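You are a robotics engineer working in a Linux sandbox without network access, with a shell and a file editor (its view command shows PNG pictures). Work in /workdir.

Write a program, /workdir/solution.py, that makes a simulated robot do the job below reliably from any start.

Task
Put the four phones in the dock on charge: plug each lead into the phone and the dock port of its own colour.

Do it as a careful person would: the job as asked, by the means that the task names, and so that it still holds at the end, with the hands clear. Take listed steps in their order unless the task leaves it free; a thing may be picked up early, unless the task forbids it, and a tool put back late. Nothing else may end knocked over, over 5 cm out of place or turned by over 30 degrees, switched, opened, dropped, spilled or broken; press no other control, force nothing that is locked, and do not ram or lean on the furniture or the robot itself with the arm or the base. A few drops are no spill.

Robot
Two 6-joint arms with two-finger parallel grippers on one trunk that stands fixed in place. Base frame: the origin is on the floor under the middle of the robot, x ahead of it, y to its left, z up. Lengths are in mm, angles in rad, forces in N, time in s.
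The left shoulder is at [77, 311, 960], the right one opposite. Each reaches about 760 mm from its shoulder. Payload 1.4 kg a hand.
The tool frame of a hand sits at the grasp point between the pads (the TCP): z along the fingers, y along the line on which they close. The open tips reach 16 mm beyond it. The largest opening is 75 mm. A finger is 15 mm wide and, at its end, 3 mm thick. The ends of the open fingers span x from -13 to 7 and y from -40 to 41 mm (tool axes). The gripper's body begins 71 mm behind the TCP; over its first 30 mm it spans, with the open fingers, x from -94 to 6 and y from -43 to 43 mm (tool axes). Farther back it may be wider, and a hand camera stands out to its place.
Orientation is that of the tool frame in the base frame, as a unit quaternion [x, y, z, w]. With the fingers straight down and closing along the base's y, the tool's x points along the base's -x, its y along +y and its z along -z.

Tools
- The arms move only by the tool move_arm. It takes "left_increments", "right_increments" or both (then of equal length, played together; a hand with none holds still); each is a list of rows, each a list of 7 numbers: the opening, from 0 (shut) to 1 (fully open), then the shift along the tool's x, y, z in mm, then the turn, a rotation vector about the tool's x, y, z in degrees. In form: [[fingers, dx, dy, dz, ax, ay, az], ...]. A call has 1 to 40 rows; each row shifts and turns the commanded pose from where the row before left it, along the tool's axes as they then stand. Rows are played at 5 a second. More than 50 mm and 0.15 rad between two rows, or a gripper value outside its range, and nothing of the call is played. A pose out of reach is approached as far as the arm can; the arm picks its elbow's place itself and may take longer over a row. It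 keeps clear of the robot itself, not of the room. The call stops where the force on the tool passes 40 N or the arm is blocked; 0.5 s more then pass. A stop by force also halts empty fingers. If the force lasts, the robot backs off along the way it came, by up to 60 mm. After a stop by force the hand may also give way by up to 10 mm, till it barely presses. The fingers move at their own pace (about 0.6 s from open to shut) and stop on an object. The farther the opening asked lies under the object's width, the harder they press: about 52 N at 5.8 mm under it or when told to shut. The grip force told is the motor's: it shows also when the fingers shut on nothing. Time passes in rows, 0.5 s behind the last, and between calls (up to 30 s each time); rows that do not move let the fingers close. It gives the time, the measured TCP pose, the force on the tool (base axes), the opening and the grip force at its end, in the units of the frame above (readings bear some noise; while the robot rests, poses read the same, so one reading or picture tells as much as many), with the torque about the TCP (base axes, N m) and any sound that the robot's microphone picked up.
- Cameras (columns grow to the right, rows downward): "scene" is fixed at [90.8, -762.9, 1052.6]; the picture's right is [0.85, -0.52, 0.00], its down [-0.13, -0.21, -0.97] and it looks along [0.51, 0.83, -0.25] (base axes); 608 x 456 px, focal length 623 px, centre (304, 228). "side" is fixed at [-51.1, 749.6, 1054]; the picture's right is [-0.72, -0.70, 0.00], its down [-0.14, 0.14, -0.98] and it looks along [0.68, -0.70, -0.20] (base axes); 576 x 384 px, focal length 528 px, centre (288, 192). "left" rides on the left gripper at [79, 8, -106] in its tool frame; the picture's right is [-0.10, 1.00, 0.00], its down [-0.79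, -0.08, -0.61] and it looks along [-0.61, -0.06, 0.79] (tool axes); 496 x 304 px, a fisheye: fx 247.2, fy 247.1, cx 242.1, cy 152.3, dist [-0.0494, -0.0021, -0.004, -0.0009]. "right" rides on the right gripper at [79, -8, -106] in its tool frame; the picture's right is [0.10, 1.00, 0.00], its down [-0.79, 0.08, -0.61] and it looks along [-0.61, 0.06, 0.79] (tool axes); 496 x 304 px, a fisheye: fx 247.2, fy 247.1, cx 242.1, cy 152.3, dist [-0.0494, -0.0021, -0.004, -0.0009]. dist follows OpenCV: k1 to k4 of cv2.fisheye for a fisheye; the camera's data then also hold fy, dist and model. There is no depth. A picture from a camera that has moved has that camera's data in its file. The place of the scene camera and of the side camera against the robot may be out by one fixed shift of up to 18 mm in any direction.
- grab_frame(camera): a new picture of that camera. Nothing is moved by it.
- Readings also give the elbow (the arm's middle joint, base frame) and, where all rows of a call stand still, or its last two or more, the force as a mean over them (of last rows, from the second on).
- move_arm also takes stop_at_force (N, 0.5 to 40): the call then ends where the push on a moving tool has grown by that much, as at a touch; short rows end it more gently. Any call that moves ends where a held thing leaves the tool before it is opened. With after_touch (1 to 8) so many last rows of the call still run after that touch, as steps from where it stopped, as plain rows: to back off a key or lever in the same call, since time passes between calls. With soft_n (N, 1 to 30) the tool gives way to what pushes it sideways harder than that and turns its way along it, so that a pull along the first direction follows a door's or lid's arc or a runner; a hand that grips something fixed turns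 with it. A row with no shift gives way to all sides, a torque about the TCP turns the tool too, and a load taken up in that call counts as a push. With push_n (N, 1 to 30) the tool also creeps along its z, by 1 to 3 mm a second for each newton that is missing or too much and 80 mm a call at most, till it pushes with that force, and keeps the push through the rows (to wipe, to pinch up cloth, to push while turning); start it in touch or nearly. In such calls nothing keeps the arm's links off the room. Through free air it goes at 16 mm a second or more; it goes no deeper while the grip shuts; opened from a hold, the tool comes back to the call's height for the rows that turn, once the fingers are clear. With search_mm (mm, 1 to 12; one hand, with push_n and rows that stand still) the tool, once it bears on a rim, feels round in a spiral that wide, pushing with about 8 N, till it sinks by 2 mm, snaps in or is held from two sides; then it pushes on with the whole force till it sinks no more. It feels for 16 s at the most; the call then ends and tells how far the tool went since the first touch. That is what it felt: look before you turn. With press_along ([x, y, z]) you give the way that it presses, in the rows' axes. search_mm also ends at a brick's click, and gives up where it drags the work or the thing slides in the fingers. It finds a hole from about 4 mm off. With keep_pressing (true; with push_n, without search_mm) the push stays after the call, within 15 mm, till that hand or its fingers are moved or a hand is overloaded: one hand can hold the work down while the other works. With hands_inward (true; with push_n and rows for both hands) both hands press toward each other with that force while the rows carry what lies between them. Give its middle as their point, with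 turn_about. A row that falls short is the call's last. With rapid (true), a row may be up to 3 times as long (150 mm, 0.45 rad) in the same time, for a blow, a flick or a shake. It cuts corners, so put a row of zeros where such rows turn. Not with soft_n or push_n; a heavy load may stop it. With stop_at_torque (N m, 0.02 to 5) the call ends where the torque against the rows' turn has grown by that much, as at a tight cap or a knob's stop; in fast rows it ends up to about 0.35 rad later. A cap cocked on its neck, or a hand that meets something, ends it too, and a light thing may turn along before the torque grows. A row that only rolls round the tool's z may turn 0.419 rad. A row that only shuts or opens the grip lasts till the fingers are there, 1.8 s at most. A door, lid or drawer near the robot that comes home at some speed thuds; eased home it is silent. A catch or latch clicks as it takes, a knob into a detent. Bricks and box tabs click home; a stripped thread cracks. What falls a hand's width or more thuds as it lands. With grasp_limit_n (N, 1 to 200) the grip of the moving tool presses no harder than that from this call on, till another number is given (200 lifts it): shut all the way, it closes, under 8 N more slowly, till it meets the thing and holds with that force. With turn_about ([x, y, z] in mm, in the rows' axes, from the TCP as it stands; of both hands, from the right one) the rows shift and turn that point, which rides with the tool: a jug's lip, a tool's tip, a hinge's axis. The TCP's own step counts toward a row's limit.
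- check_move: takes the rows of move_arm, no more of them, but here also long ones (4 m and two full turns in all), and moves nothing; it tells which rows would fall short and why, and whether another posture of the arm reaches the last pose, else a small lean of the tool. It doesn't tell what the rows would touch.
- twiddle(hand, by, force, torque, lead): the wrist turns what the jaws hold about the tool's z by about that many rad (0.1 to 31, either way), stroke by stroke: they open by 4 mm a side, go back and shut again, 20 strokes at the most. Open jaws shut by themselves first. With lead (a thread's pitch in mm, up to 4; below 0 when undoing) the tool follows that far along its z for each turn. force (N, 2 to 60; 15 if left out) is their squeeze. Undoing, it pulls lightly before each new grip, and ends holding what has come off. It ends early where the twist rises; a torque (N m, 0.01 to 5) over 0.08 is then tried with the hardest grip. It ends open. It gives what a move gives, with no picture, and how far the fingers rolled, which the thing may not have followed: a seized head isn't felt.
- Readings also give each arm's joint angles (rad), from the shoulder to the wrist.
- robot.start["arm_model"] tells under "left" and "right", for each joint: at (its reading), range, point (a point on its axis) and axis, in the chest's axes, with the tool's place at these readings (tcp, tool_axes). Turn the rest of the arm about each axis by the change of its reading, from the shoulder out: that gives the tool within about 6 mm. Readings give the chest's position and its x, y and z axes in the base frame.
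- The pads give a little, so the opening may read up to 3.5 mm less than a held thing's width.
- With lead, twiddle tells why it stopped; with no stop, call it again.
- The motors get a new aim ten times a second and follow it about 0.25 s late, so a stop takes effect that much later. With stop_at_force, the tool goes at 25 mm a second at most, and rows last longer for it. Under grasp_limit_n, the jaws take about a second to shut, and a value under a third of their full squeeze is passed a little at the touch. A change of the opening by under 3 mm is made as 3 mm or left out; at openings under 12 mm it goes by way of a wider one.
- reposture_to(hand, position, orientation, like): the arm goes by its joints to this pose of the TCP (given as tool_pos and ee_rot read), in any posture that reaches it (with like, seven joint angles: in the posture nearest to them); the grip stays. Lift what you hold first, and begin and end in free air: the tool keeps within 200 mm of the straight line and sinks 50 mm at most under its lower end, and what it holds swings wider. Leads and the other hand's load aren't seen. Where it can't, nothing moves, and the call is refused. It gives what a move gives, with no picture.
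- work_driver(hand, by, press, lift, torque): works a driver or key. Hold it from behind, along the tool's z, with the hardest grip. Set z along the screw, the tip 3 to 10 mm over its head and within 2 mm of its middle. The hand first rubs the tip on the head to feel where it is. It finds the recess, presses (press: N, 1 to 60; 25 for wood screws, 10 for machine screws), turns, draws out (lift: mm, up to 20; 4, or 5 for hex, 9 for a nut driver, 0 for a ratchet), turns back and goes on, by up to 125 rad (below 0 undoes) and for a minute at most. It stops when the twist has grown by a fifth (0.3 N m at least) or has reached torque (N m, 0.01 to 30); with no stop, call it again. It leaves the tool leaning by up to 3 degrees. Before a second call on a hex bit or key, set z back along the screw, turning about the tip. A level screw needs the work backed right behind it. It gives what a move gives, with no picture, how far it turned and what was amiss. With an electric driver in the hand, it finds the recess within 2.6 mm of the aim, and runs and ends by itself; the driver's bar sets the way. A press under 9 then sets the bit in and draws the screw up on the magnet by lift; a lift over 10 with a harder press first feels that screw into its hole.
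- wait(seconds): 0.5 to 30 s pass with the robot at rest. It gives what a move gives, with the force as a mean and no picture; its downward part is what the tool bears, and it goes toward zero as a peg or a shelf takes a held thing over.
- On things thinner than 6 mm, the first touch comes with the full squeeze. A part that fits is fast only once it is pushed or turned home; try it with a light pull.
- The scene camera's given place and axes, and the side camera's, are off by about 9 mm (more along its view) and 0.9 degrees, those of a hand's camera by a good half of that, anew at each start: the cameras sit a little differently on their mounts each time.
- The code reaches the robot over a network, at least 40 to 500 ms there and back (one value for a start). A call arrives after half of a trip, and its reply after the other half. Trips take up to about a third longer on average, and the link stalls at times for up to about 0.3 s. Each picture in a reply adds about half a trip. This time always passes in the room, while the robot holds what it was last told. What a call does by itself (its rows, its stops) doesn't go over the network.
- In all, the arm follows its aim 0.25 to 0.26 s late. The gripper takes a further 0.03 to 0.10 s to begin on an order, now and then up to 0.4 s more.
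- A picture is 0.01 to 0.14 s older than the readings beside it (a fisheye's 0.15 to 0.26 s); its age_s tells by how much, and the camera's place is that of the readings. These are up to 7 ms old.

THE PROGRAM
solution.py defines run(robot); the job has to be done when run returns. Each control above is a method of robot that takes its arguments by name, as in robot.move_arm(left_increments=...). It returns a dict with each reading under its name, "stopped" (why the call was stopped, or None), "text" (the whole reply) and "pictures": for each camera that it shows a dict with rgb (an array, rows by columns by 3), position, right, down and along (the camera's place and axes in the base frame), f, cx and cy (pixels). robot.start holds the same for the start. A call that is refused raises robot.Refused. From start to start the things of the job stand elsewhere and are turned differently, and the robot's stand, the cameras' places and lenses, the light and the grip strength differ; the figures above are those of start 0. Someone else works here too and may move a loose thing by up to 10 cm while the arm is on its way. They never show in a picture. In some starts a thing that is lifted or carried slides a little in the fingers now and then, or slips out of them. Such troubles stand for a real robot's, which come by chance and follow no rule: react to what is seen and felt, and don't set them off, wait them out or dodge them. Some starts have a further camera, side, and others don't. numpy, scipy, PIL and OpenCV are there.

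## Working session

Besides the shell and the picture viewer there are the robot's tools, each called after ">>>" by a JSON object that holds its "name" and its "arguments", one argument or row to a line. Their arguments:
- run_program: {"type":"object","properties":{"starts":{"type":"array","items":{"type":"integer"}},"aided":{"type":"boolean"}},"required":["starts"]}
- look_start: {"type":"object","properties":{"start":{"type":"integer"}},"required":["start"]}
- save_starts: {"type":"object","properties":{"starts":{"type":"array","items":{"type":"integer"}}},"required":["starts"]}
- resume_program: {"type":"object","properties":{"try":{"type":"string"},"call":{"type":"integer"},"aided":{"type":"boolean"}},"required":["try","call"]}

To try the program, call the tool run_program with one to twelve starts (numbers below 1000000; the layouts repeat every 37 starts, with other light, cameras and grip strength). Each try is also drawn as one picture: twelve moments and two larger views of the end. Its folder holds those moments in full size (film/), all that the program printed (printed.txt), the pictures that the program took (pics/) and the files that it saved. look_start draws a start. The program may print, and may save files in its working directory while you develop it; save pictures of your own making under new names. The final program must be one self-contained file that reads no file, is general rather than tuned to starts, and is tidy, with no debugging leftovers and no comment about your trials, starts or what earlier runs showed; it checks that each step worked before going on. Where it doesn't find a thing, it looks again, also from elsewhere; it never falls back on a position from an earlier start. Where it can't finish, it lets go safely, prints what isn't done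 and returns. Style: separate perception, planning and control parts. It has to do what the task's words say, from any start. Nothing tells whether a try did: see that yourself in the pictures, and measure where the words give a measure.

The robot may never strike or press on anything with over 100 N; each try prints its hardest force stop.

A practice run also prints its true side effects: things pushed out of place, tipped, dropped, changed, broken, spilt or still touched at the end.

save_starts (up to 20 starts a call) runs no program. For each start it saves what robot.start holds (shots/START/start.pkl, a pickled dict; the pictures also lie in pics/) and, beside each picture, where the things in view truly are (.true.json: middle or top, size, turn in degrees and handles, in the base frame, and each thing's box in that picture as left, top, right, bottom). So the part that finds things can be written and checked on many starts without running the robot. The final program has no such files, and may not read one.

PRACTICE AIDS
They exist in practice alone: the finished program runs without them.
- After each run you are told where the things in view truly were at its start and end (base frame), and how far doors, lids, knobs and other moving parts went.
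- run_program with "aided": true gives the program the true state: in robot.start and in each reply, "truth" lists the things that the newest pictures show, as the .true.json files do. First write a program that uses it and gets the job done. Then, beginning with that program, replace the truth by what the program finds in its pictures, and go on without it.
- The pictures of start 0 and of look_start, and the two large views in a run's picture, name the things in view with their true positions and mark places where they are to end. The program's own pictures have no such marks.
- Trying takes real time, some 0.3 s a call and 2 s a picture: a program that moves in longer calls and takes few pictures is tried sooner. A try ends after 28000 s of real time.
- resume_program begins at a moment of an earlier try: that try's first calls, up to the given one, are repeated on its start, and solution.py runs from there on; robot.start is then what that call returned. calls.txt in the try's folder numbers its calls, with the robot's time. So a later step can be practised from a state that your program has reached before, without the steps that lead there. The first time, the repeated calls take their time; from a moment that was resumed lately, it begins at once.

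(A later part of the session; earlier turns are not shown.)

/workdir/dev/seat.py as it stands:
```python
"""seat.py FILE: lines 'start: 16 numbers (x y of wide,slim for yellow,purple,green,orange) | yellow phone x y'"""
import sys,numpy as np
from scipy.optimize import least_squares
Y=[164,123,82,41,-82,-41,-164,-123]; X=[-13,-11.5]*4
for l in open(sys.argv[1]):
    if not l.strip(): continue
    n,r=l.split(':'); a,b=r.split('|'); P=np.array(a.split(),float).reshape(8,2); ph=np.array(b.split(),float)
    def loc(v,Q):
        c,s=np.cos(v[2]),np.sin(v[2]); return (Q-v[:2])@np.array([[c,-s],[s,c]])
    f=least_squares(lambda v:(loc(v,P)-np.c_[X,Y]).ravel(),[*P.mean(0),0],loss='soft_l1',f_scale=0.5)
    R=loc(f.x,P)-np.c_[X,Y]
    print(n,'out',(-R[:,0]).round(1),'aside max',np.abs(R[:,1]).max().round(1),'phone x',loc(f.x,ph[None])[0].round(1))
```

>>> {"name": "run_program", "arguments": {
  "starts": [361,362,363,364,365,366,367,368,369,370,371,372]
}}

```text
start 361: the program ran to its end; ended at 969 s after 691 calls; force stops 0; side effects: none; picture: runs/095_start361/film.png
truly, at the start (base frame, mm): yellow lead middle [320.0, 437.0, 723.0]; wide yellow plug middle [408.0, 445.0, 724.0], turned -98.0 degrees; slim yellow plug middle [402.0, 404.0, 725.0], turned -98.0 degrees; purple lead middle [413.0, 392.0, 722.0]; wide purple plug middle [500.0, 400.0, 724.0], turned -99.0 degrees; slim purple plug middle [494.0, 359.0, 724.0], turned -99.0 degrees; green lead middle [371.0, -162.0, 722.0]; wide green plug middle [452.0, -128.0, 724.0], turned -81.0 degrees; slim green plug middle [459.0, -169.0, 724.0], turned -81.0 degrees; orange lead middle [392.0, -263.0, 722.0]; wide orange plug middle [474.0, -230.0, 724.0], turned -82.0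 degrees; slim orange plug middle [480.0, -271.0, 724.0], turned -82.0 degrees; yellow phone middle [447.0, 231.0, 771.0], turned -89.0 degrees; purple phone middle [448.0, 149.0, 771.0], turned -89.0 degrees; charging dock middle [452.0, 108.0, 748.0], turned -89.0 degrees; green phone middle [449.0, 67.0, 771.0], turned -89.0 degrees
truly, at the end (base frame, mm): yellow lead middle [283.0, 245.0, 741.0]; wide yellow plug middle [365.0, 271.0, 742.0], turned -89.0 degrees; slim yellow plug middle [365.0, 230.0, 771.0], turned -89.0 degrees; purple lead middle [285.0, 162.0, 737.0]; wide purple plug middle [366.0, 189.0, 742.0], turned -89.0 degrees; slim purple plug middle [366.0, 148.0, 771.0], turned -89.0 degrees; green lead middle [289.0, 40.0, 742.0]; wide green plug middle [368.0, 25.0, 742.0], turned -90.0 degrees; slim green plug middle [367.0, 66.0, 771.0], turned -89.0 degrees; orange lead middle [290.0, -44.0, 742.0]; wide orange plug middle [368.0, -57.0, 742.0], turned -90.0 degrees; slim orange plug middle [368.0, -17.0, 771.0], turned -89.0 degrees; yellow phone middle [448.0, 231.0, 771.0], turned -89.0 degrees; curing lamp key middle [595.0, 390.0, 784.0], slid to -0.0 (shut 0.0, open 2.0); ultraviolet curing lamp middle [595.0, 430.0, 752.0], turned -90.0 degrees; microfibre cloth middle [596.0, -227.0, 723.0], its own corners [[665.0, -294.0, 723.0], [661.0, -164.0, 725.0], [531.0, -163.0, 723.0], [535.0, -292.0, 723.0]], 100% lying open
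truly, parts that move: curing lamp key slides from 0 (shut) to 2 (open) mm: -0 at the start, -0 to -0 on the way, -0 at the end

start 362: the program ran to its end; ended at 965 s after 735 calls; force stops 0; side effects: none; picture: runs/095_start362/film.png
truly, at the start (base frame, mm): yellow lead middle [379.0, 390.0, 722.0]; wide yellow plug middle [466.0, 406.0, 724.0], turned -94.0 degrees; slim yellow plug middle [463.0, 364.0, 724.0], turned -94.0 degrees; purple lead middle [432.0, 286.0, 722.0]; wide purple plug middle [516.0, 313.0, 724.0], turned -86.0 degrees; slim purple plug middle [519.0, 271.0, 724.0], turned -86.0 degrees; green lead middle [351.0, -195.0, 722.0]; wide green plug middle [436.0, -171.0, 724.0], turned -88.0 degrees; slim green plug middle [438.0, -213.0, 724.0], turned -88.0 degrees; orange lead middle [309.0, -321.0, 722.0]; wide orange plug middle [389.0, -286.0, 724.0], turned -80.0 degrees; slim orange plug middle [397.0, -327.0, 724.0], turned -80.0 degrees; yellow phone middle [422.0, 175.0, 771.0], turned -93.0 degrees; orange phone middle [410.0, -70.0, 771.0], turned -93.0 degrees; purple phone middle [418.0, 93.0, 771.0], turned -93.0 degrees; green phone middle [414.0, 11.0, 771.0], turned -93.0 degrees
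truly, at the end (base frame, mm): yellow lead middle [288.0, 197.0, 738.0]; wide yellow plug middle [371.0, 219.0, 742.0], turned -93.0 degrees; slim yellow plug middle [369.0, 178.0, 771.0], turned -93.0 degrees; purple lead middle [285.0, 116.0, 737.0]; wide purple plug middle [367.0, 138.0, 742.0], turned -93.0 degrees; slim purple plug middle [365.0, 97.0, 771.0], turned -93.0 degrees; green lead middle [281.0, -7.0, 741.0]; wide green plug middle [359.0, -27.0, 742.0], turned -93.0 degrees; slim green plug middle [361.0, 13.0, 771.0], turned -93.0 degrees; orange lead middle [277.0, -87.0, 741.0]; wide orange plug middle [355.0, -109.0, 742.0], turned -93.0 degrees; slim orange plug middle [357.0, -67.0, 771.0], turned -93.0 degrees; curing lamp key middle [595.0, 340.0, 784.0], slid to -0.0 (shut 0.0, open 2.0); ultraviolet curing lamp middle [595.0, 380.0, 752.0], turned -90.0 degrees; yellow phone middle [451.0, 174.0, 771.0], turned -93.0 degrees; green circuit board middle [575.0, 230.0, 721.0], turned 85.0 degrees
truly, parts that move: curing lamp key slides from 0 (shut) to 2 (open) mm: -0 at the start, -0 to -0 on the way, -0 at the end

start 363: the program ran to its end; ended at 907 s after 621 calls; force stops 0; side effects: none; picture: runs/095_start363/film.png
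truly, at the start (base frame, mm): yellow lead middle [442.0, 445.0, 722.0]; wide yellow plug middle [529.0, 436.0, 724.0], turned -110.0 degrees; slim yellow plug middle [515.0, 396.0, 724.0], turned -110.0 degrees; purple lead middle [403.0, 329.0, 722.0]; wide purple plug middle [489.0, 344.0, 724.0], turned -94.0 degrees; slim purple plug middle [487.0, 302.0, 724.0], turned -94.0 degrees; green lead middle [391.0, -181.0, 722.0]; wide green plug middle [475.0, -154.0, 724.0], turned -86.0 degrees; slim green plug middle [478.0, -196.0, 724.0], turned -86.0 degrees; orange lead middle [341.0, -285.0, 722.0]; wide orange plug middle [427.0, -265.0, 724.0], turned -91.0 degrees; slim orange plug middle [426.0, -307.0, 724.0], turned -91.0 degrees; yellow phone middle [470.0, 191.0, 771.0], turned -87.0 degrees; purple phone middle [475.0, 109.0, 771.0], turned -87.0 degrees; orange phone middle [483.0, -55.0, 771.0], turned -87.0 degrees; green phone middle [479.0, 27.0, 771.0], turned -87.0 degrees
truly, at the end (base frame, mm): yellow lead middle [308.0, 197.0, 735.0]; wide yellow plug middle [386.0, 227.0, 742.0], turned -87.0 degrees; slim yellow plug middle [389.0, 187.0, 771.0], turned -87.0 degrees; purple lead middle [312.0, 116.0, 735.0]; wide purple plug middle [391.0, 145.0, 742.0], turned -87.0 degrees; slim purple plug middle [393.0, 105.0, 771.0], turned -87.0 degrees; green lead middle [321.0, -4.0, 740.0]; wide green plug middle [400.0, -19.0, 742.0], turned -87.0 degrees; slim green plug middle [398.0, 22.0, 771.0], turned -87.0 degrees; orange lead middle [325.0, -85.0, 741.0]; wide orange plug middle [404.0, -100.0, 742.0], turned -87.0 degrees; slim orange plug middle [402.0, -60.0, 771.0], turned -87.0 degrees; yellow phone middle [471.0, 191.0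, 771.0], turned -87.0 degrees; curing lamp key middle [645.0, 340.0, 784.0], slid to -0.0 (shut 0.0, open 2.0); orange phone middle [484.0, -56.0, 771.0], turned -87.0 degrees; ultraviolet curing lamp middle [645.0, 380.0, 752.0], turned -90.0 degrees
truly, parts that move: curing lamp key slides from 0 (shut) to 2 (open) mm: -0 at the start, -0 to -0 on the way, -0 at the end

start 364: the program ran to its end; ended at 1132 s after 701 calls; force stops 0; side effects: none; picture: runs/095_start364/film.png
truly, at the start (base frame, mm): yellow lead middle [530.0, 440.0, 722.0]; wide yellow plug middle [594.0, 498.0, 724.0], turned -64.0 degrees; slim yellow plug middle [617.0, 462.0, 724.0], turned -61.0 degrees; purple lead middle [510.0, 407.0, 724.0]; wide purple plug middle [599.0, 414.0, 725.0], turned -99.0 degrees; slim purple plug middle [591.0, 372.0, 724.0], turned -99.0 degrees; green lead middle [471.0, -125.0, 722.0]; wide green plug middle [558.0, -112.0, 724.0], turned -95.0 degrees; slim green plug middle [555.0, -154.0, 724.0], turned -95.0 degrees; orange lead middle [502.0, -206.0, 722.0]; wide orange plug middle [590.0, -210.0, 724.0], turned -107.0 degrees; slim orange plug middle [579.0, -250.0, 724.0], turned -107.0 degrees; ultraviolet curing lamp plug middle [690.0, 658.0, 805.0], turned 0.0 degrees
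truly, at the end (base frame, mm): yellow lead middle [388.0, 253.0, 738.0]; wide yellow plug middle [468.0, 281.0, 742.0], turned -88.0 degrees; slim yellow plug middle [470.0, 240.0, 771.0], turned -88.0 degrees; purple lead middle [390.0, 176.0, 738.0]; wide purple plug middle [471.0, 199.0, 742.0], turned -88.0 degrees; slim purple plug middle [472.0, 158.0, 771.0], turned -88.0 degrees; green lead middle [398.0, 40.0, 743.0]; wide green plug middle [476.0, 35.0, 742.0], turned -89.0 degrees; slim green plug middle [475.0, 76.0, 771.0], turned -88.0 degrees; orange lead middle [399.0, -34.0, 741.0]; wide orange plug middle [478.0, -47.0, 742.0], turned -88.0 degrees; slim orange plug middle [477.0, -7.0, 771.0], turned -88.0 degrees; yellow phone middle [552.0, 242.0, 771.0], turned -88.0 degrees; curing lamp key middle [695.0, 390.0, 784.0], slid to -0.0 (shut 0.0, open 2.0); ultraviolet curing lamp middle [695.0, 430.0, 752.0], turned -90.0 degrees; microfibre cloth middle [696.0, -227.0, 723.0], its own corners [[765.0, -294.0, 723.0], [761.0, -164.0, 725.0], [631.0, -163.0, 723.0], [635.0, -292.0, 723.0]], 100% lying open
truly, parts that move: curing lamp key slides from 0 (shut) to 2 (open) mm: -0 at the start, -0 to -0 on the way, -0 at the end
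Setback: the plug would not go in.

start 365: the program ran to its end; ended at 877 s after 630 calls; force stops 0; side effects: none; picture: runs/095_start365/film.png
truly, at the start (base frame, mm): yellow lead middle [511.0, 428.0, 722.0]; wide yellow plug middle [596.0, 408.0, 724.0], turned -117.0 degrees; slim yellow plug middle [578.0, 370.0, 724.0], turned -117.0 degrees; purple lead middle [507.0, 308.0, 722.0]; wide purple plug middle [593.0, 328.0, 724.0], turned -91.0 degrees; slim purple plug middle [593.0, 286.0, 724.0], turned -91.0 degrees; green lead middle [440.0, -205.0, 722.0]; wide green plug middle [526.0, -183.0, 724.0], turned -89.0 degrees; slim green plug middle [526.0, -225.0, 724.0], turned -89.0 degrees; orange lead middle [491.0, -275.0, 722.0]; wide orange plug middle [578.0, -260.0, 724.0], turned -94.0 degrees; slim orange plug middle [575.0, -302.0, 724.0], turned -94.0 degrees; orange phone middle [529.0, -53.0, 771.0], turned -84.0 degrees; green phone middle [521.0, 29.0, 771.0], turned -84.0 degrees; charging dock middle [520.0, 70.0, 748.0], turned -84.0 degrees; purple phone middle [513.0, 110.0, 771.0], turned -84.0 degrees
truly, at the end (base frame, mm): yellow lead middle [343.0, 191.0, 733.0]; wide yellow plug middle [419.0, 225.0, 742.0], turned -84.0 degrees; slim yellow plug middle [423.0, 184.0, 771.0], turned -84.0 degrees; purple lead middle [351.0, 109.0, 734.0]; wide purple plug middle [427.0, 143.0, 742.0], turned -84.0 degrees; slim purple plug middle [431.0, 103.0, 771.0], turned -84.0 degrees; green lead middle [366.0, -20.0, 742.0]; wide green plug middle [444.0, -20.0, 742.0], turned -85.0 degrees; slim green plug middle [440.0, 21.0, 771.0], turned -84.0 degrees; orange lead middle [372.0, -90.0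, 741.0]; wide orange plug middle [452.0, -102.0, 742.0], turned -85.0 degrees; slim orange plug middle [448.0, -61.0, 771.0], turned -84.0 degrees; yellow phone middle [505.0, 192.0, 771.0], turned -84.0 degrees; orange phone middle [530.0, -53.0, 771.0], turned -84.0 degrees; microfibre cloth middle [696.0, -277.0, 723.0], its own corners [[765.0, -344.0, 723.0], [761.0, -214.0, 725.0], [631.0, -213.0, 723.0], [635.0, -342.0, 723.0]], 100% lying open; curing lamp key middle [695.0, 340.0, 784.0], slid to -0.0 (shut 0.0, open 2.0)
truly, parts that move: curing lamp key slides from 0 (shut) to 2 (open) mm: -0 at the start, -0 to -0 on the way, -0 at the end

start 366: the program ran to its end; ended at 1256 s after 780 calls; force stops 0; side effects: none; picture: runs/095_start366/film.png
truly, at the start (base frame, mm): yellow lead middle [552.0, 363.0, 722.0]; wide yellow plug middle [640.0, 365.0, 724.0], turned -102.0 degrees; slim yellow plug middle [631.0, 324.0, 724.0], turned -102.0 degrees; purple lead middle [489.0, 247.0, 722.0]; wide purple plug middle [572.0, 276.0, 724.0], turned -85.0 degrees; slim purple plug middle [576.0, 234.0, 724.0], turned -85.0 degrees; green lead middle [633.0, -230.0, 722.0]; wide green plug middle [717.0, -203.0, 724.0], turned -86.0 degrees; slim green plug middle [720.0, -245.0, 724.0], turned -86.0 degrees; orange lead middle [475.0, -300.0, 722.0]; wide orange plug middle [562.0, -312.0, 724.0], turned -112.0 degrees; slim orange plug middle [547.0, -351.0, 724.0], turned -112.0 degrees; ultraviolet curing lamp plug middle [740.0, 558.0, 805.0], turned 0.0 degrees
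truly, at the end (base frame, mm): yellow lead middle [407.0, 141.0, 734.0]; wide yellow plug middle [486.0, 170.0, 742.0], turned -88.0 degrees; slim yellow plug middle [486.0, 130.0, 771.0], turned -88.0 degrees; purple lead middle [409.0, 60.0, 734.0]; wide purple plug middle [489.0, 88.0, 742.0], turned -88.0 degrees; slim purple plug middle [489.0, 48.0, 771.0], turned -89.0 degrees; green lead middle [416.0, -68.0, 740.0]; wide green plug middle [494.0, -76.0, 742.0], turned -89.0 degrees; slim green plug middle [493.0, -36.0, 771.0], turned -88.0 degrees; orange lead middle [418.0, -139.0, 740.0]; wide orange plug middle [496.0, -158.0, 742.0], turned -89.0 degrees; slim orange plug middle [494.0, -118.0, 771.0], turned -88.0 degrees; yellow phone middle [569.0, 132.0, 771.0], turned -88.0 degrees; orange phone middle [577.0, -115.0, 771.0], turned -88.0 degrees; curing lamp key middle [745.0, 290.0, 784.0], slid to -0.0 (shut 0.0, open 2.0); ultraviolet curing lamp middle [745.0, 330.0, 752.0], turned -90.0 degrees
truly, parts that move: curing lamp key slides from 0 (shut) to 2 (open) mm: -0 at the start, -0 to -0 on the way, -0 at the end
Setback: the plug would not go in.

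start 367: the program ran to its end; ended at 1225 s after 680 calls; force stops 0; side effects: none; picture: runs/095_start367/film.png
truly, at the start (base frame, mm): yellow lead middle [542.0, 348.0, 722.0]; wide yellow plug middle [617.0, 395.0, 724.0], turned -72.0 degrees; slim yellow plug middle [630.0, 355.0, 724.0], turned -72.0 degrees; purple lead middle [468.0, 263.0, 722.0]; wide purple plug middle [554.0, 282.0, 724.0], turned -91.0 degrees; slim purple plug middle [553.0, 240.0, 724.0], turned -91.0 degrees; green lead middle [542.0, -240.0, 722.0]; wide green plug middle [629.0, -228.0, 724.0], turned -96.0 degrees; slim green plug middle [625.0, -270.0, 724.0], turned -96.0 degrees; orange lead middle [503.0, -335.0, 722.0]; wide orange plug middle [589.0, -355.0, 724.0], turned -117.0 degrees; slim orange plug middle [571.0, -392.0, 724.0], turned -117.0 degrees; orange phone middle [569.0, -115.0, 771.0], turned -99.0 degrees; green phone middle [581.0, -34.0, 771.0], turned -99.0 degrees; charging dock middle [590.0, 6.0, 748.0], turned -99.0 degrees; purple phone middle [593.0, 47.0, 771.0], turned -99.0 degrees
truly, at the end (base frame, mm): yellow lead middle [446.0, 167.0, 739.0]; wide yellow plug middle [531.0, 181.0, 742.0], turned -99.0 degrees; slim yellow plug middle [525.0, 141.0, 771.0], turned -99.0 degrees; purple lead middle [435.0, 85.0, 737.0]; wide purple plug middle [519.0, 100.0, 742.0], turned -99.0 degrees; slim purple plug middle [513.0, 60.0, 771.0], turned -99.0 degrees; green lead middle [419.0, -46.0, 742.0]; wide green plug middle [494.0, -63.0, 742.0], turned -99.0 degrees; slim green plug middle [501.0, -22.0, 771.0], turned -98.0 degrees; orange lead middle [408.0, -114.0, 739.0]; wide orange plug middle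 [482.0, -144.0, 742.0], turned -99.0 degrees; slim orange plug middle [488.0, -104.0, 771.0], turned -98.0 degrees; yellow phone middle [606.0, 128.0, 771.0], turned -99.0 degrees; curing lamp key middle [745.0, 290.0, 784.0], slid to -0.0 (shut 0.0, open 2.0); ultraviolet curing lamp middle [745.0, 330.0, 752.0], turned -90.0 degrees; purple phone middle [594.0, 47.0, 771.0], turned -99.0 degrees
truly, parts that move: curing lamp key slides from 0 (shut) to 2 (open) mm: -0 at the start, -0 to -0 on the way, -0 at the end

start 368: the program ran to its end; ended at 1193 s after 683 calls; force stops 0; side effects: none; picture: runs/095_start368/film.png
truly, at the start (base frame, mm): yellow lead middle [400.0, 427.0, 722.0]; wide yellow plug middle [469.0, 483.0, 724.0], turned -65.0 degrees; slim yellow plug middle [487.0, 445.0, 724.0], turned -65.0 degrees; purple lead middle [383.0, 357.0, 722.0]; wide purple plug middle [469.0, 379.0, 724.0], turned -89.0 degrees; slim purple plug middle [469.0, 337.0, 724.0], turned -89.0 degrees; green lead middle [413.0, -140.0, 722.0]; wide green plug middle [496.0, -109.0, 724.0], turned -83.0 degrees; slim green plug middle [501.0, -150.0, 724.0], turned -83.0 degrees; orange lead middle [359.0, -198.0, 722.0]; wide orange plug middle [447.0, -196.0, 724.0], turned -103.0 degrees; slim orange plug middle [438.0, -237.0, 724.0], turned -103.0 degrees; yellow phone middle [464.0, 229.0, 771.0], turned -93.0 degrees; purple phone middle [459.0, 147.0, 771.0], turned -93.0 degrees; orange phone middle [450.0, -17.0, 771.0], turned -93.0 degrees; green phone middle [455.0, 65.0, 771.0], turned -93.0 degrees
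truly, at the end (base frame, mm): yellow lead middle [302.0, 253.0, 737.0]; wide yellow plug middle [384.0, 275.0, 742.0], turned -94.0 degrees; slim yellow plug middle [382.0, 234.0, 771.0], turned -93.0 degrees; purple lead middle [299.0, 177.0, 734.0]; wide purple plug middle [380.0, 193.0, 742.0], turned -94.0 degrees; slim purple plug middle [378.0, 152.0, 771.0], turned -93.0 degrees; green lead middle [295.0, 51.0, 737.0]; wide green plug middle [371.0, 29.0, 742.0], turned -93.0 degrees; slim green plug middle [373.0, 70.0, 771.0], turned -93.0 degrees; orange lead middle [291.0, -29.0, 736.0]; wide orange plug middle [366.0, -53.0, 742.0], turned -93.0 degrees; slim orange plug middle [369.0, -13.0, 770.0], turned -93.0 degrees; yellow phone middle [465.0, 229.0, 771.0], turned -93.0 degrees; curing lamp key middle [645.0, 390.0, 784.0], slid to -0.0 (shut 0.0, open 2.0); ultraviolet curing lamp middle [645.0, 430.0, 752.0], turned -90.0 degrees; purple phone middle [460.0, 147.0, 771.0], turned -93.0 degrees
truly, parts that move: curing lamp key slides from 0 (shut) to 2 (open) mm: -0 at the start, -0 to -0 on the way, -0 at the end
Setback: the plug is not between the fingers.

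start 369: the program ran to its end; ended at 1035 s after 756 calls; force stops 0; side effects: none; picture: runs/095_start369/film.png
truly, at the start (base frame, mm): yellow lead middle [399.0, 353.0, 722.0]; wide yellow plug middle [464.0, 413.0, 724.0], turned -61.0 degrees; slim yellow plug middle [484.0, 376.0, 724.0], turned -61.0 degrees; purple lead middle [478.0, 300.0, 722.0]; wide purple plug middle [560.0, 332.0, 724.0], turned -83.0 degrees; slim purple plug middle [566.0, 290.0, 724.0], turned -83.0 degrees; green lead middle [534.0, -156.0, 722.0]; wide green plug middle [622.0, -150.0, 724.0], turned -99.0 degrees; slim green plug middle [616.0, -191.0, 724.0], turned -99.0 degrees; orange lead middle [469.0, -165.0, 723.0]; wide orange plug middle [556.0, -152.0, 725.0], turned -95.0 degrees; slim orange plug middle [552.0, -194.0, 724.0], turned -95.0 degrees; yellow phone middle [467.0, 198.0, 771.0], turned -89.0 degrees; purple phone middle [468.0, 116.0, 771.0], turned -89.0 degrees; green phone middle [469.0, 34.0, 771.0], turned -89.0 degrees; charging dock middle [472.0, 76.0, 748.0], turned -89.0 degrees
truly, at the end (base frame, mm): yellow lead middle [306.0, 212.0, 736.0]; wide yellow plug middle [386.0, 239.0, 742.0], turned -90.0 degrees; slim yellow plug middle [387.0, 199.0, 771.0], turned -90.0 degrees; purple lead middle [308.0, 132.0, 732.0]; wide purple plug middle [387.0, 157.0, 742.0], turned -90.0 degrees; slim purple plug middle [387.0, 117.0, 771.0], turned -89.0 degrees; green lead middle [311.0, 4.0, 740.0]; wide green plug middle [388.0, -7.0, 742.0], turned -90.0 degrees; slim green plug middle [388.0, 33.0, 771.0], turned -89.0 degrees; orange lead middle [312.0, -72.0, 738.0]; wide orange plug middle [389.0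, -89.0, 742.0], turned -90.0 degrees; slim orange plug middle [389.0, -48.0, 771.0], turned -89.0 degrees; yellow phone middle [469.0, 199.0, 771.0], turned -90.0 degrees; curing lamp key middle [645.0, 340.0, 784.0], slid to -0.0 (shut 0.0, open 2.0); ultraviolet curing lamp middle [645.0, 380.0, 752.0], turned -90.0 degrees; microfibre cloth middle [646.0, -277.0, 723.0], its own corners [[715.0, -344.0, 723.0], [711.0, -214.0, 725.0], [581.0, -213.0, 723.0], [585.0, -342.0, 723.0]], 100% lying open
truly, parts that move: curing lamp key slides from 0 (shut) to 2 (open) mm: -0 at the start, -0 to -0 on the way, -0 at the end; new phone battery pull tab turns from -9 (shut) to 180 (open) degrees: -9 at the start, -9 to -9 on the way, -9 at the end
Setback: the plug would not go in.

start 370: the program ran to its end; ended at 1015 s after 634 calls; force stops 0; side effects: none; picture: runs/095_start370/film.png
truly, at the start (base frame, mm): yellow lead middle [561.0, 348.0, 722.0]; wide yellow plug middle [623.0, 411.0, 724.0], turned -58.0 degrees; slim yellow plug middle [645.0, 376.0, 724.0], turned -58.0 degrees; purple lead middle [439.0, 256.0, 722.0]; wide purple plug middle [526.0, 267.0, 724.0], turned -96.0 degrees; slim purple plug middle [522.0, 226.0, 724.0], turned -96.0 degrees; green lead middle [677.0, -238.0, 722.0]; wide green plug middle [758.0, -202.0, 724.0], turned -80.0 degrees; slim green plug middle [765.0, -243.0, 724.0], turned -80.0 degrees; orange lead middle [518.0, -383.0, 722.0]; wide orange plug middle [590.0, -331.0, 724.0], turned -68.0 degrees; slim orange plug middle [606.0, -370.0, 724.0], turned -68.0 degrees
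truly, at the end (base frame, mm): yellow lead middle [412.0, 148.0, 735.0]; wide yellow plug middle [493.0, 170.0, 742.0], turned -94.0 degrees; slim yellow plug middle [491.0, 130.0, 771.0], turned -94.0 degrees; purple lead middle [407.0, 67.0, 734.0]; wide purple plug middle [488.0, 88.0, 742.0], turned -94.0 degrees; slim purple plug middle [485.0, 48.0, 771.0], turned -94.0 degrees; green lead middle [402.0, -53.0, 737.0]; wide green plug middle [478.0, -76.0, 742.0], turned -94.0 degrees; slim green plug middle [480.0, -36.0, 771.0], turned -93.0 degrees; orange lead middle [397.0, -134.0, 737.0]; wide orange plug middle [473.0, -158.0, 742.0], turned -94.0 degrees; slim orange plug middle [476.0, -118.0, 771.0], turned -94.0 degrees; yellow phone middle [573.0, 124.0, 771.0], turned -94.0 degrees; curing lamp key middle [745.0, 290.0, 784.0], slid to -0.0 (shut 0.0, open 2.0); ultraviolet curing lamp middle [745.0, 330.0, 752.0], turned -90.0 degrees; orange phone middle [558.0, -123.0, 771.0], turned -94.0 degrees
truly, parts that move: curing lamp key slides from 0 (shut) to 2 (open) mm: -0 at the start, -0 to -0 on the way, -0 at the end; new phone battery pull tab turns from -9 (shut) to 180 (open) degrees: -9 at the start, -9 to -9 on the way, -9 at the end

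start 371: the program ran to its end; ended at 1131 s after 769 calls; force stops 0; side effects: none; picture: runs/095_start371/film.png
truly, at the start (base frame, mm): yellow lead middle [418.0, 466.0, 722.0]; wide yellow plug middle [506.0, 459.0, 724.0], turned -109.0 degrees; slim yellow plug middle [493.0, 419.0, 724.0], turned -109.0 degrees; purple lead middle [523.0, 345.0, 722.0]; wide purple plug middle [611.0, 342.0, 724.0], turned -106.0 degrees; slim purple plug middle [600.0, 301.0, 724.0], turned -106.0 degrees; green lead middle [495.0, -143.0, 722.0]; wide green plug middle [581.0, -158.0, 724.0], turned -114.0 degrees; slim green plug middle [565.0, -197.0, 724.0], turned -114.0 degrees; orange lead middle [439.0, -253.0, 722.0]; wide orange plug middle [520.0, -287.0, 724.0], turned -127.0 degrees; slim orange plug middle [495.0, -321.0, 724.0], turned -127.0 degrees; ultraviolet curing lamp plug middle [690.0, 608.0, 805.0], turned 0.0 degrees; teal phone middle [715.0, -440.0, 724.0], turned 86.0 degrees; red phone middle [715.0, -550.0, 724.0], turned 98.0 degrees
truly, at the end (base frame, mm): yellow lead middle [372.0, 219.0, 736.0]; wide yellow plug middle [451.0, 250.0, 742.0], turned -88.0 degrees; slim yellow plug middle [453.0, 208.0, 771.0], turned -88.0 degrees; purple lead middle [376.0, 138.0, 735.0]; wide purple plug middle [455.0, 168.0, 742.0], turned -88.0 degrees; slim purple plug middle [456.0, 127.0, 771.0], turned -88.0 degrees; green lead middle [383.0, 18.0, 741.0]; wide green plug middle [462.0, 4.0, 742.0], turned -89.0 degrees; slim green plug middle [460.0, 44.0, 771.0], turned -88.0 degrees; orange lead middle [386.0, -63.0, 742.0]; wide orange plug middle [465.0, -78.0, 742.0], turned -88.0 degrees; slim orange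 plug middle [464.0, -37.0, 771.0], turned -88.0 degrees; yellow phone middle [536.0, 212.0, 771.0], turned -88.0 degrees; curing lamp key middle [695.0, 340.0, 784.0], slid to -0.0 (shut 0.0, open 2.0); ultraviolet curing lamp middle [695.0, 380.0, 752.0], turned -90.0 degrees; microfibre cloth middle [696.0, -277.0, 723.0], its own corners [[765.0, -344.0, 723.0], [761.0, -214.0, 725.0], [631.0, -213.0, 723.0], [635.0, -342.0, 723.0]], 100% lying open
truly, parts that move: curing lamp key slides from 0 (shut) to 2 (open) mm: -0 at the start, -0 to -0 on the way, -0 at the end

start 372: the program ran to its end; ended at 1000 s after 674 calls; force stops 0; side effects: none; picture: runs/095_start372/film.png
truly, at the start (base frame, mm): yellow lead middle [398.0, 293.0, 722.0]; wide yellow plug middle [489.0, 299.0, 725.0], turned -99.0 degrees; slim yellow plug middle [476.0, 253.0, 724.0], turned -103.0 degrees; purple lead middle [513.0, 277.0, 722.0]; wide purple plug middle [598.0, 259.0, 724.0], turned -115.0 degrees; slim purple plug middle [582.0, 221.0, 724.0], turned -116.0 degrees; green lead middle [400.0, -300.0, 722.0]; wide green plug middle [486.0, -284.0, 724.0], turned -93.0 degrees; slim green plug middle [484.0, -326.0, 724.0], turned -93.0 degrees; orange lead middle [514.0, -338.0, 722.0]; wide orange plug middle [595.0, -315.0, 724.0], turned -127.0 degrees; slim orange plug middle [570.0, -348.0, 724.0], turned -127.0 degrees; orange phone middle [525.0, -152.0, 771.0], turned -84.0 degrees; green phone middle [517.0, -71.0, 771.0], turned -84.0 degrees; charging dock middle [516.0, -29.0, 748.0], turned -84.0 degrees; purple phone middle [509.0, 11.0, 771.0], turned -84.0 degrees
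truly, at the end (base frame, mm): yellow lead middle [337.0, 92.0, 738.0]; wide yellow plug middle [415.0, 125.0, 742.0], turned -84.0 degrees; slim yellow plug middle [420.0, 85.0, 771.0], turned -84.0 degrees; purple lead middle [346.0, 11.0, 733.0]; wide purple plug middle [424.0, 44.0, 742.0], turned -84.0 degrees; slim purple plug middle [427.0, 4.0, 771.0], turned -84.0 degrees; green lead middle [362.0, -120.0, 741.0]; wide green plug middle [440.0, -120.0, 742.0], turned -85.0 degrees; slim green plug middle [436.0, -80.0, 771.0], turned -84.0 degrees; orange lead middle [371.0, -202.0, 746.0]; wide orange plug middle [448.0, -201.0, 742.0], turned -85.0 degrees; slim orange plug middle [444.0, -160.0, 771.0], turned -84.0 degrees; orange phone middle [526.0, -152.0, 771.0], turned -84.0 degrees; microfibre cloth middle [696.0, -377.0, 723.0], its own corners [[765.0, -444.0, 723.0], [761.0, -314.0, 725.0], [631.0, -313.0, 723.0], [635.0, -442.0, 723.0]], 100% lying open; yellow phone middle [502.0, 93.0, 771.0], turned -84.0 degrees; green phone middle [518.0, -71.0, 771.0], turned -84.0 degrees
truly, parts that move: curing lamp key slides from 0 (shut) to 2 (open) mm: -0 at the start, -0 to -0 on the way, -0 at the end
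```

```bash
cd /workdir/dev; cp ../solution.py ../bak/core_095.py; cat > ends/095.txt <<'X'
361: 365 271 365 230 366 189 366 148 368 25 367 66 368 -57 368 -17 | 448 231
362: 371 219 369 178 367 138 365 97 359 -27 361 13 355 -109 357 -67 | 451 174
363: 386 227 389 187 391 145 393 105 400 -19 398 22 404 -100 402 -60 | 471 191
364: 468 281 470 240 471 199 472 158 476 35 475 76 478 -47 477 -7 | 552 242
365: 419 225 423 184 427 143 431 103 444 -20 440 21 452 -102 448 -61 | 505 192
366: 486 170 486 130 489 88 489 48 494 -76 493 -36 496 -158 494 -118 | 569 132
367: 531 181 525 141 519 100 513 60 494 -63 501 -22 482 -144 488 -104 | 606 128
368: 384 275 382 234 380 193 378 152 371 29 373 70 366 -53 369 -13 | 465 229
369: 386 239 387 199 387 157 387 117 388 -7 388 33 389 -89 389 -48 | 469 199
370: 493 170 491 130 488 88 485 48 478 -76 480 -36 473 -158 476 -118 | 573 124
371: 451 250 453 208 455 168 456 127 462 4 460 44 465 -78 464 -37 | 536 212
372: 415 125 420 85 424 44 427 4 440 -120 436 -80 448 -201 444 -160 | 502 93
X
python3 seat.py ends/095.txt; cd ..; for s in 364 366 369; do python3 - <<X
calls=[l.split() for l in open('runs/095_start$s/calls.txt')]
print($s,len(calls))
X
done
```

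```text
361 out [-0.8  1.1 -1.   0.9 -1.3  0.8 -0.5  0.6] aside max 0.9 phone x [ 70.4 123.2]
362 out [-0.8  0.7 -0.7  0.8 -0.8  0.7 -0.8  0.8] aside max 1.3 phone x [ 69.9 122.9]
363 out [-0.3  0.4 -0.8  0.8 -0.9  0.4 -0.4  0.9] aside max 0.9 phone x [ 70.2 123.4]
364 out [-0.3  0.4 -0.9  0.9 -0.9  0.4 -0.4  0.9] aside max 1.0 phone x [ 70.1 122.6]
365 out [-0.9  0.8 -0.5  1.  -0.9  0.4 -0.5  0.8] aside max 0.6 phone x [ 70.1 122.7]
366 out [-0.7  2.1 -1.1  1.6 -1.   0.2 -0.5  1.8] aside max 1.1 phone x [ 69.5 123.5]
367 out [-0.6  0.9 -0.8  0.7 -0.4  0.3 -0.6  0.9] aside max 1.1 phone x [ 69.7 123. ]
368 out [-0.4  0.8 -0.9  0.4 -0.8  0.9 -0.3  0.4] aside max 1.1 phone x [ 70.8 122.8]
369 out [-0.5  0.4 -0.8  1.1 -0.4  0.8 -0.7  0.4] aside max 1.1 phone x [ 70.1 123.2]
370 out [-0.7  0.4 -0.6  1.4 -0.6  1.3 -0.6  0.4] aside max 1.3 phone x [ 70.3 123.2]
371 out [-0.6  0.7 -1.1  1.2 -0.9  0.8 -0.4  0.3] aside max 0.9 phone x [ 70.9 122.7]
372 out [-0.3  0.2 -1.2  1.3 -0.8  0.7 -0.7  0.7] aside max 1.4 phone x [ 70.7 123.2]
364 701
366 780
369 756
```

```bash
cd /workdir && cmp solution.py dev/core.py && cmp solution.py bak/core_095.py && echo same && wc -l solution.py && python3 -m py_compile solution.py && echo compiled; grep -n "open(\|np.load\|pickle\|imread\|imwrite\|truth\|aided\|np.save" solution.py; grep -n "^import\|^from" solution.py; ls -d */ | head -30; ls tries 2>/dev/null | tail -14
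```

```text
same
2121 solution.py
compiled
10:import contextlib
11:import copy
12:import functools
13:import itertools
14:import re
15:from collections import namedtuple
17:import cv2
18:import numpy as np
19:from scipy.ndimage import gaussian_filter1d, maximum_filter
20:from scipy.spatial.transform import Rotation
__pycache__/
bak/
dev/
pics/
runs/
shots/
src/
start0/
v/
```

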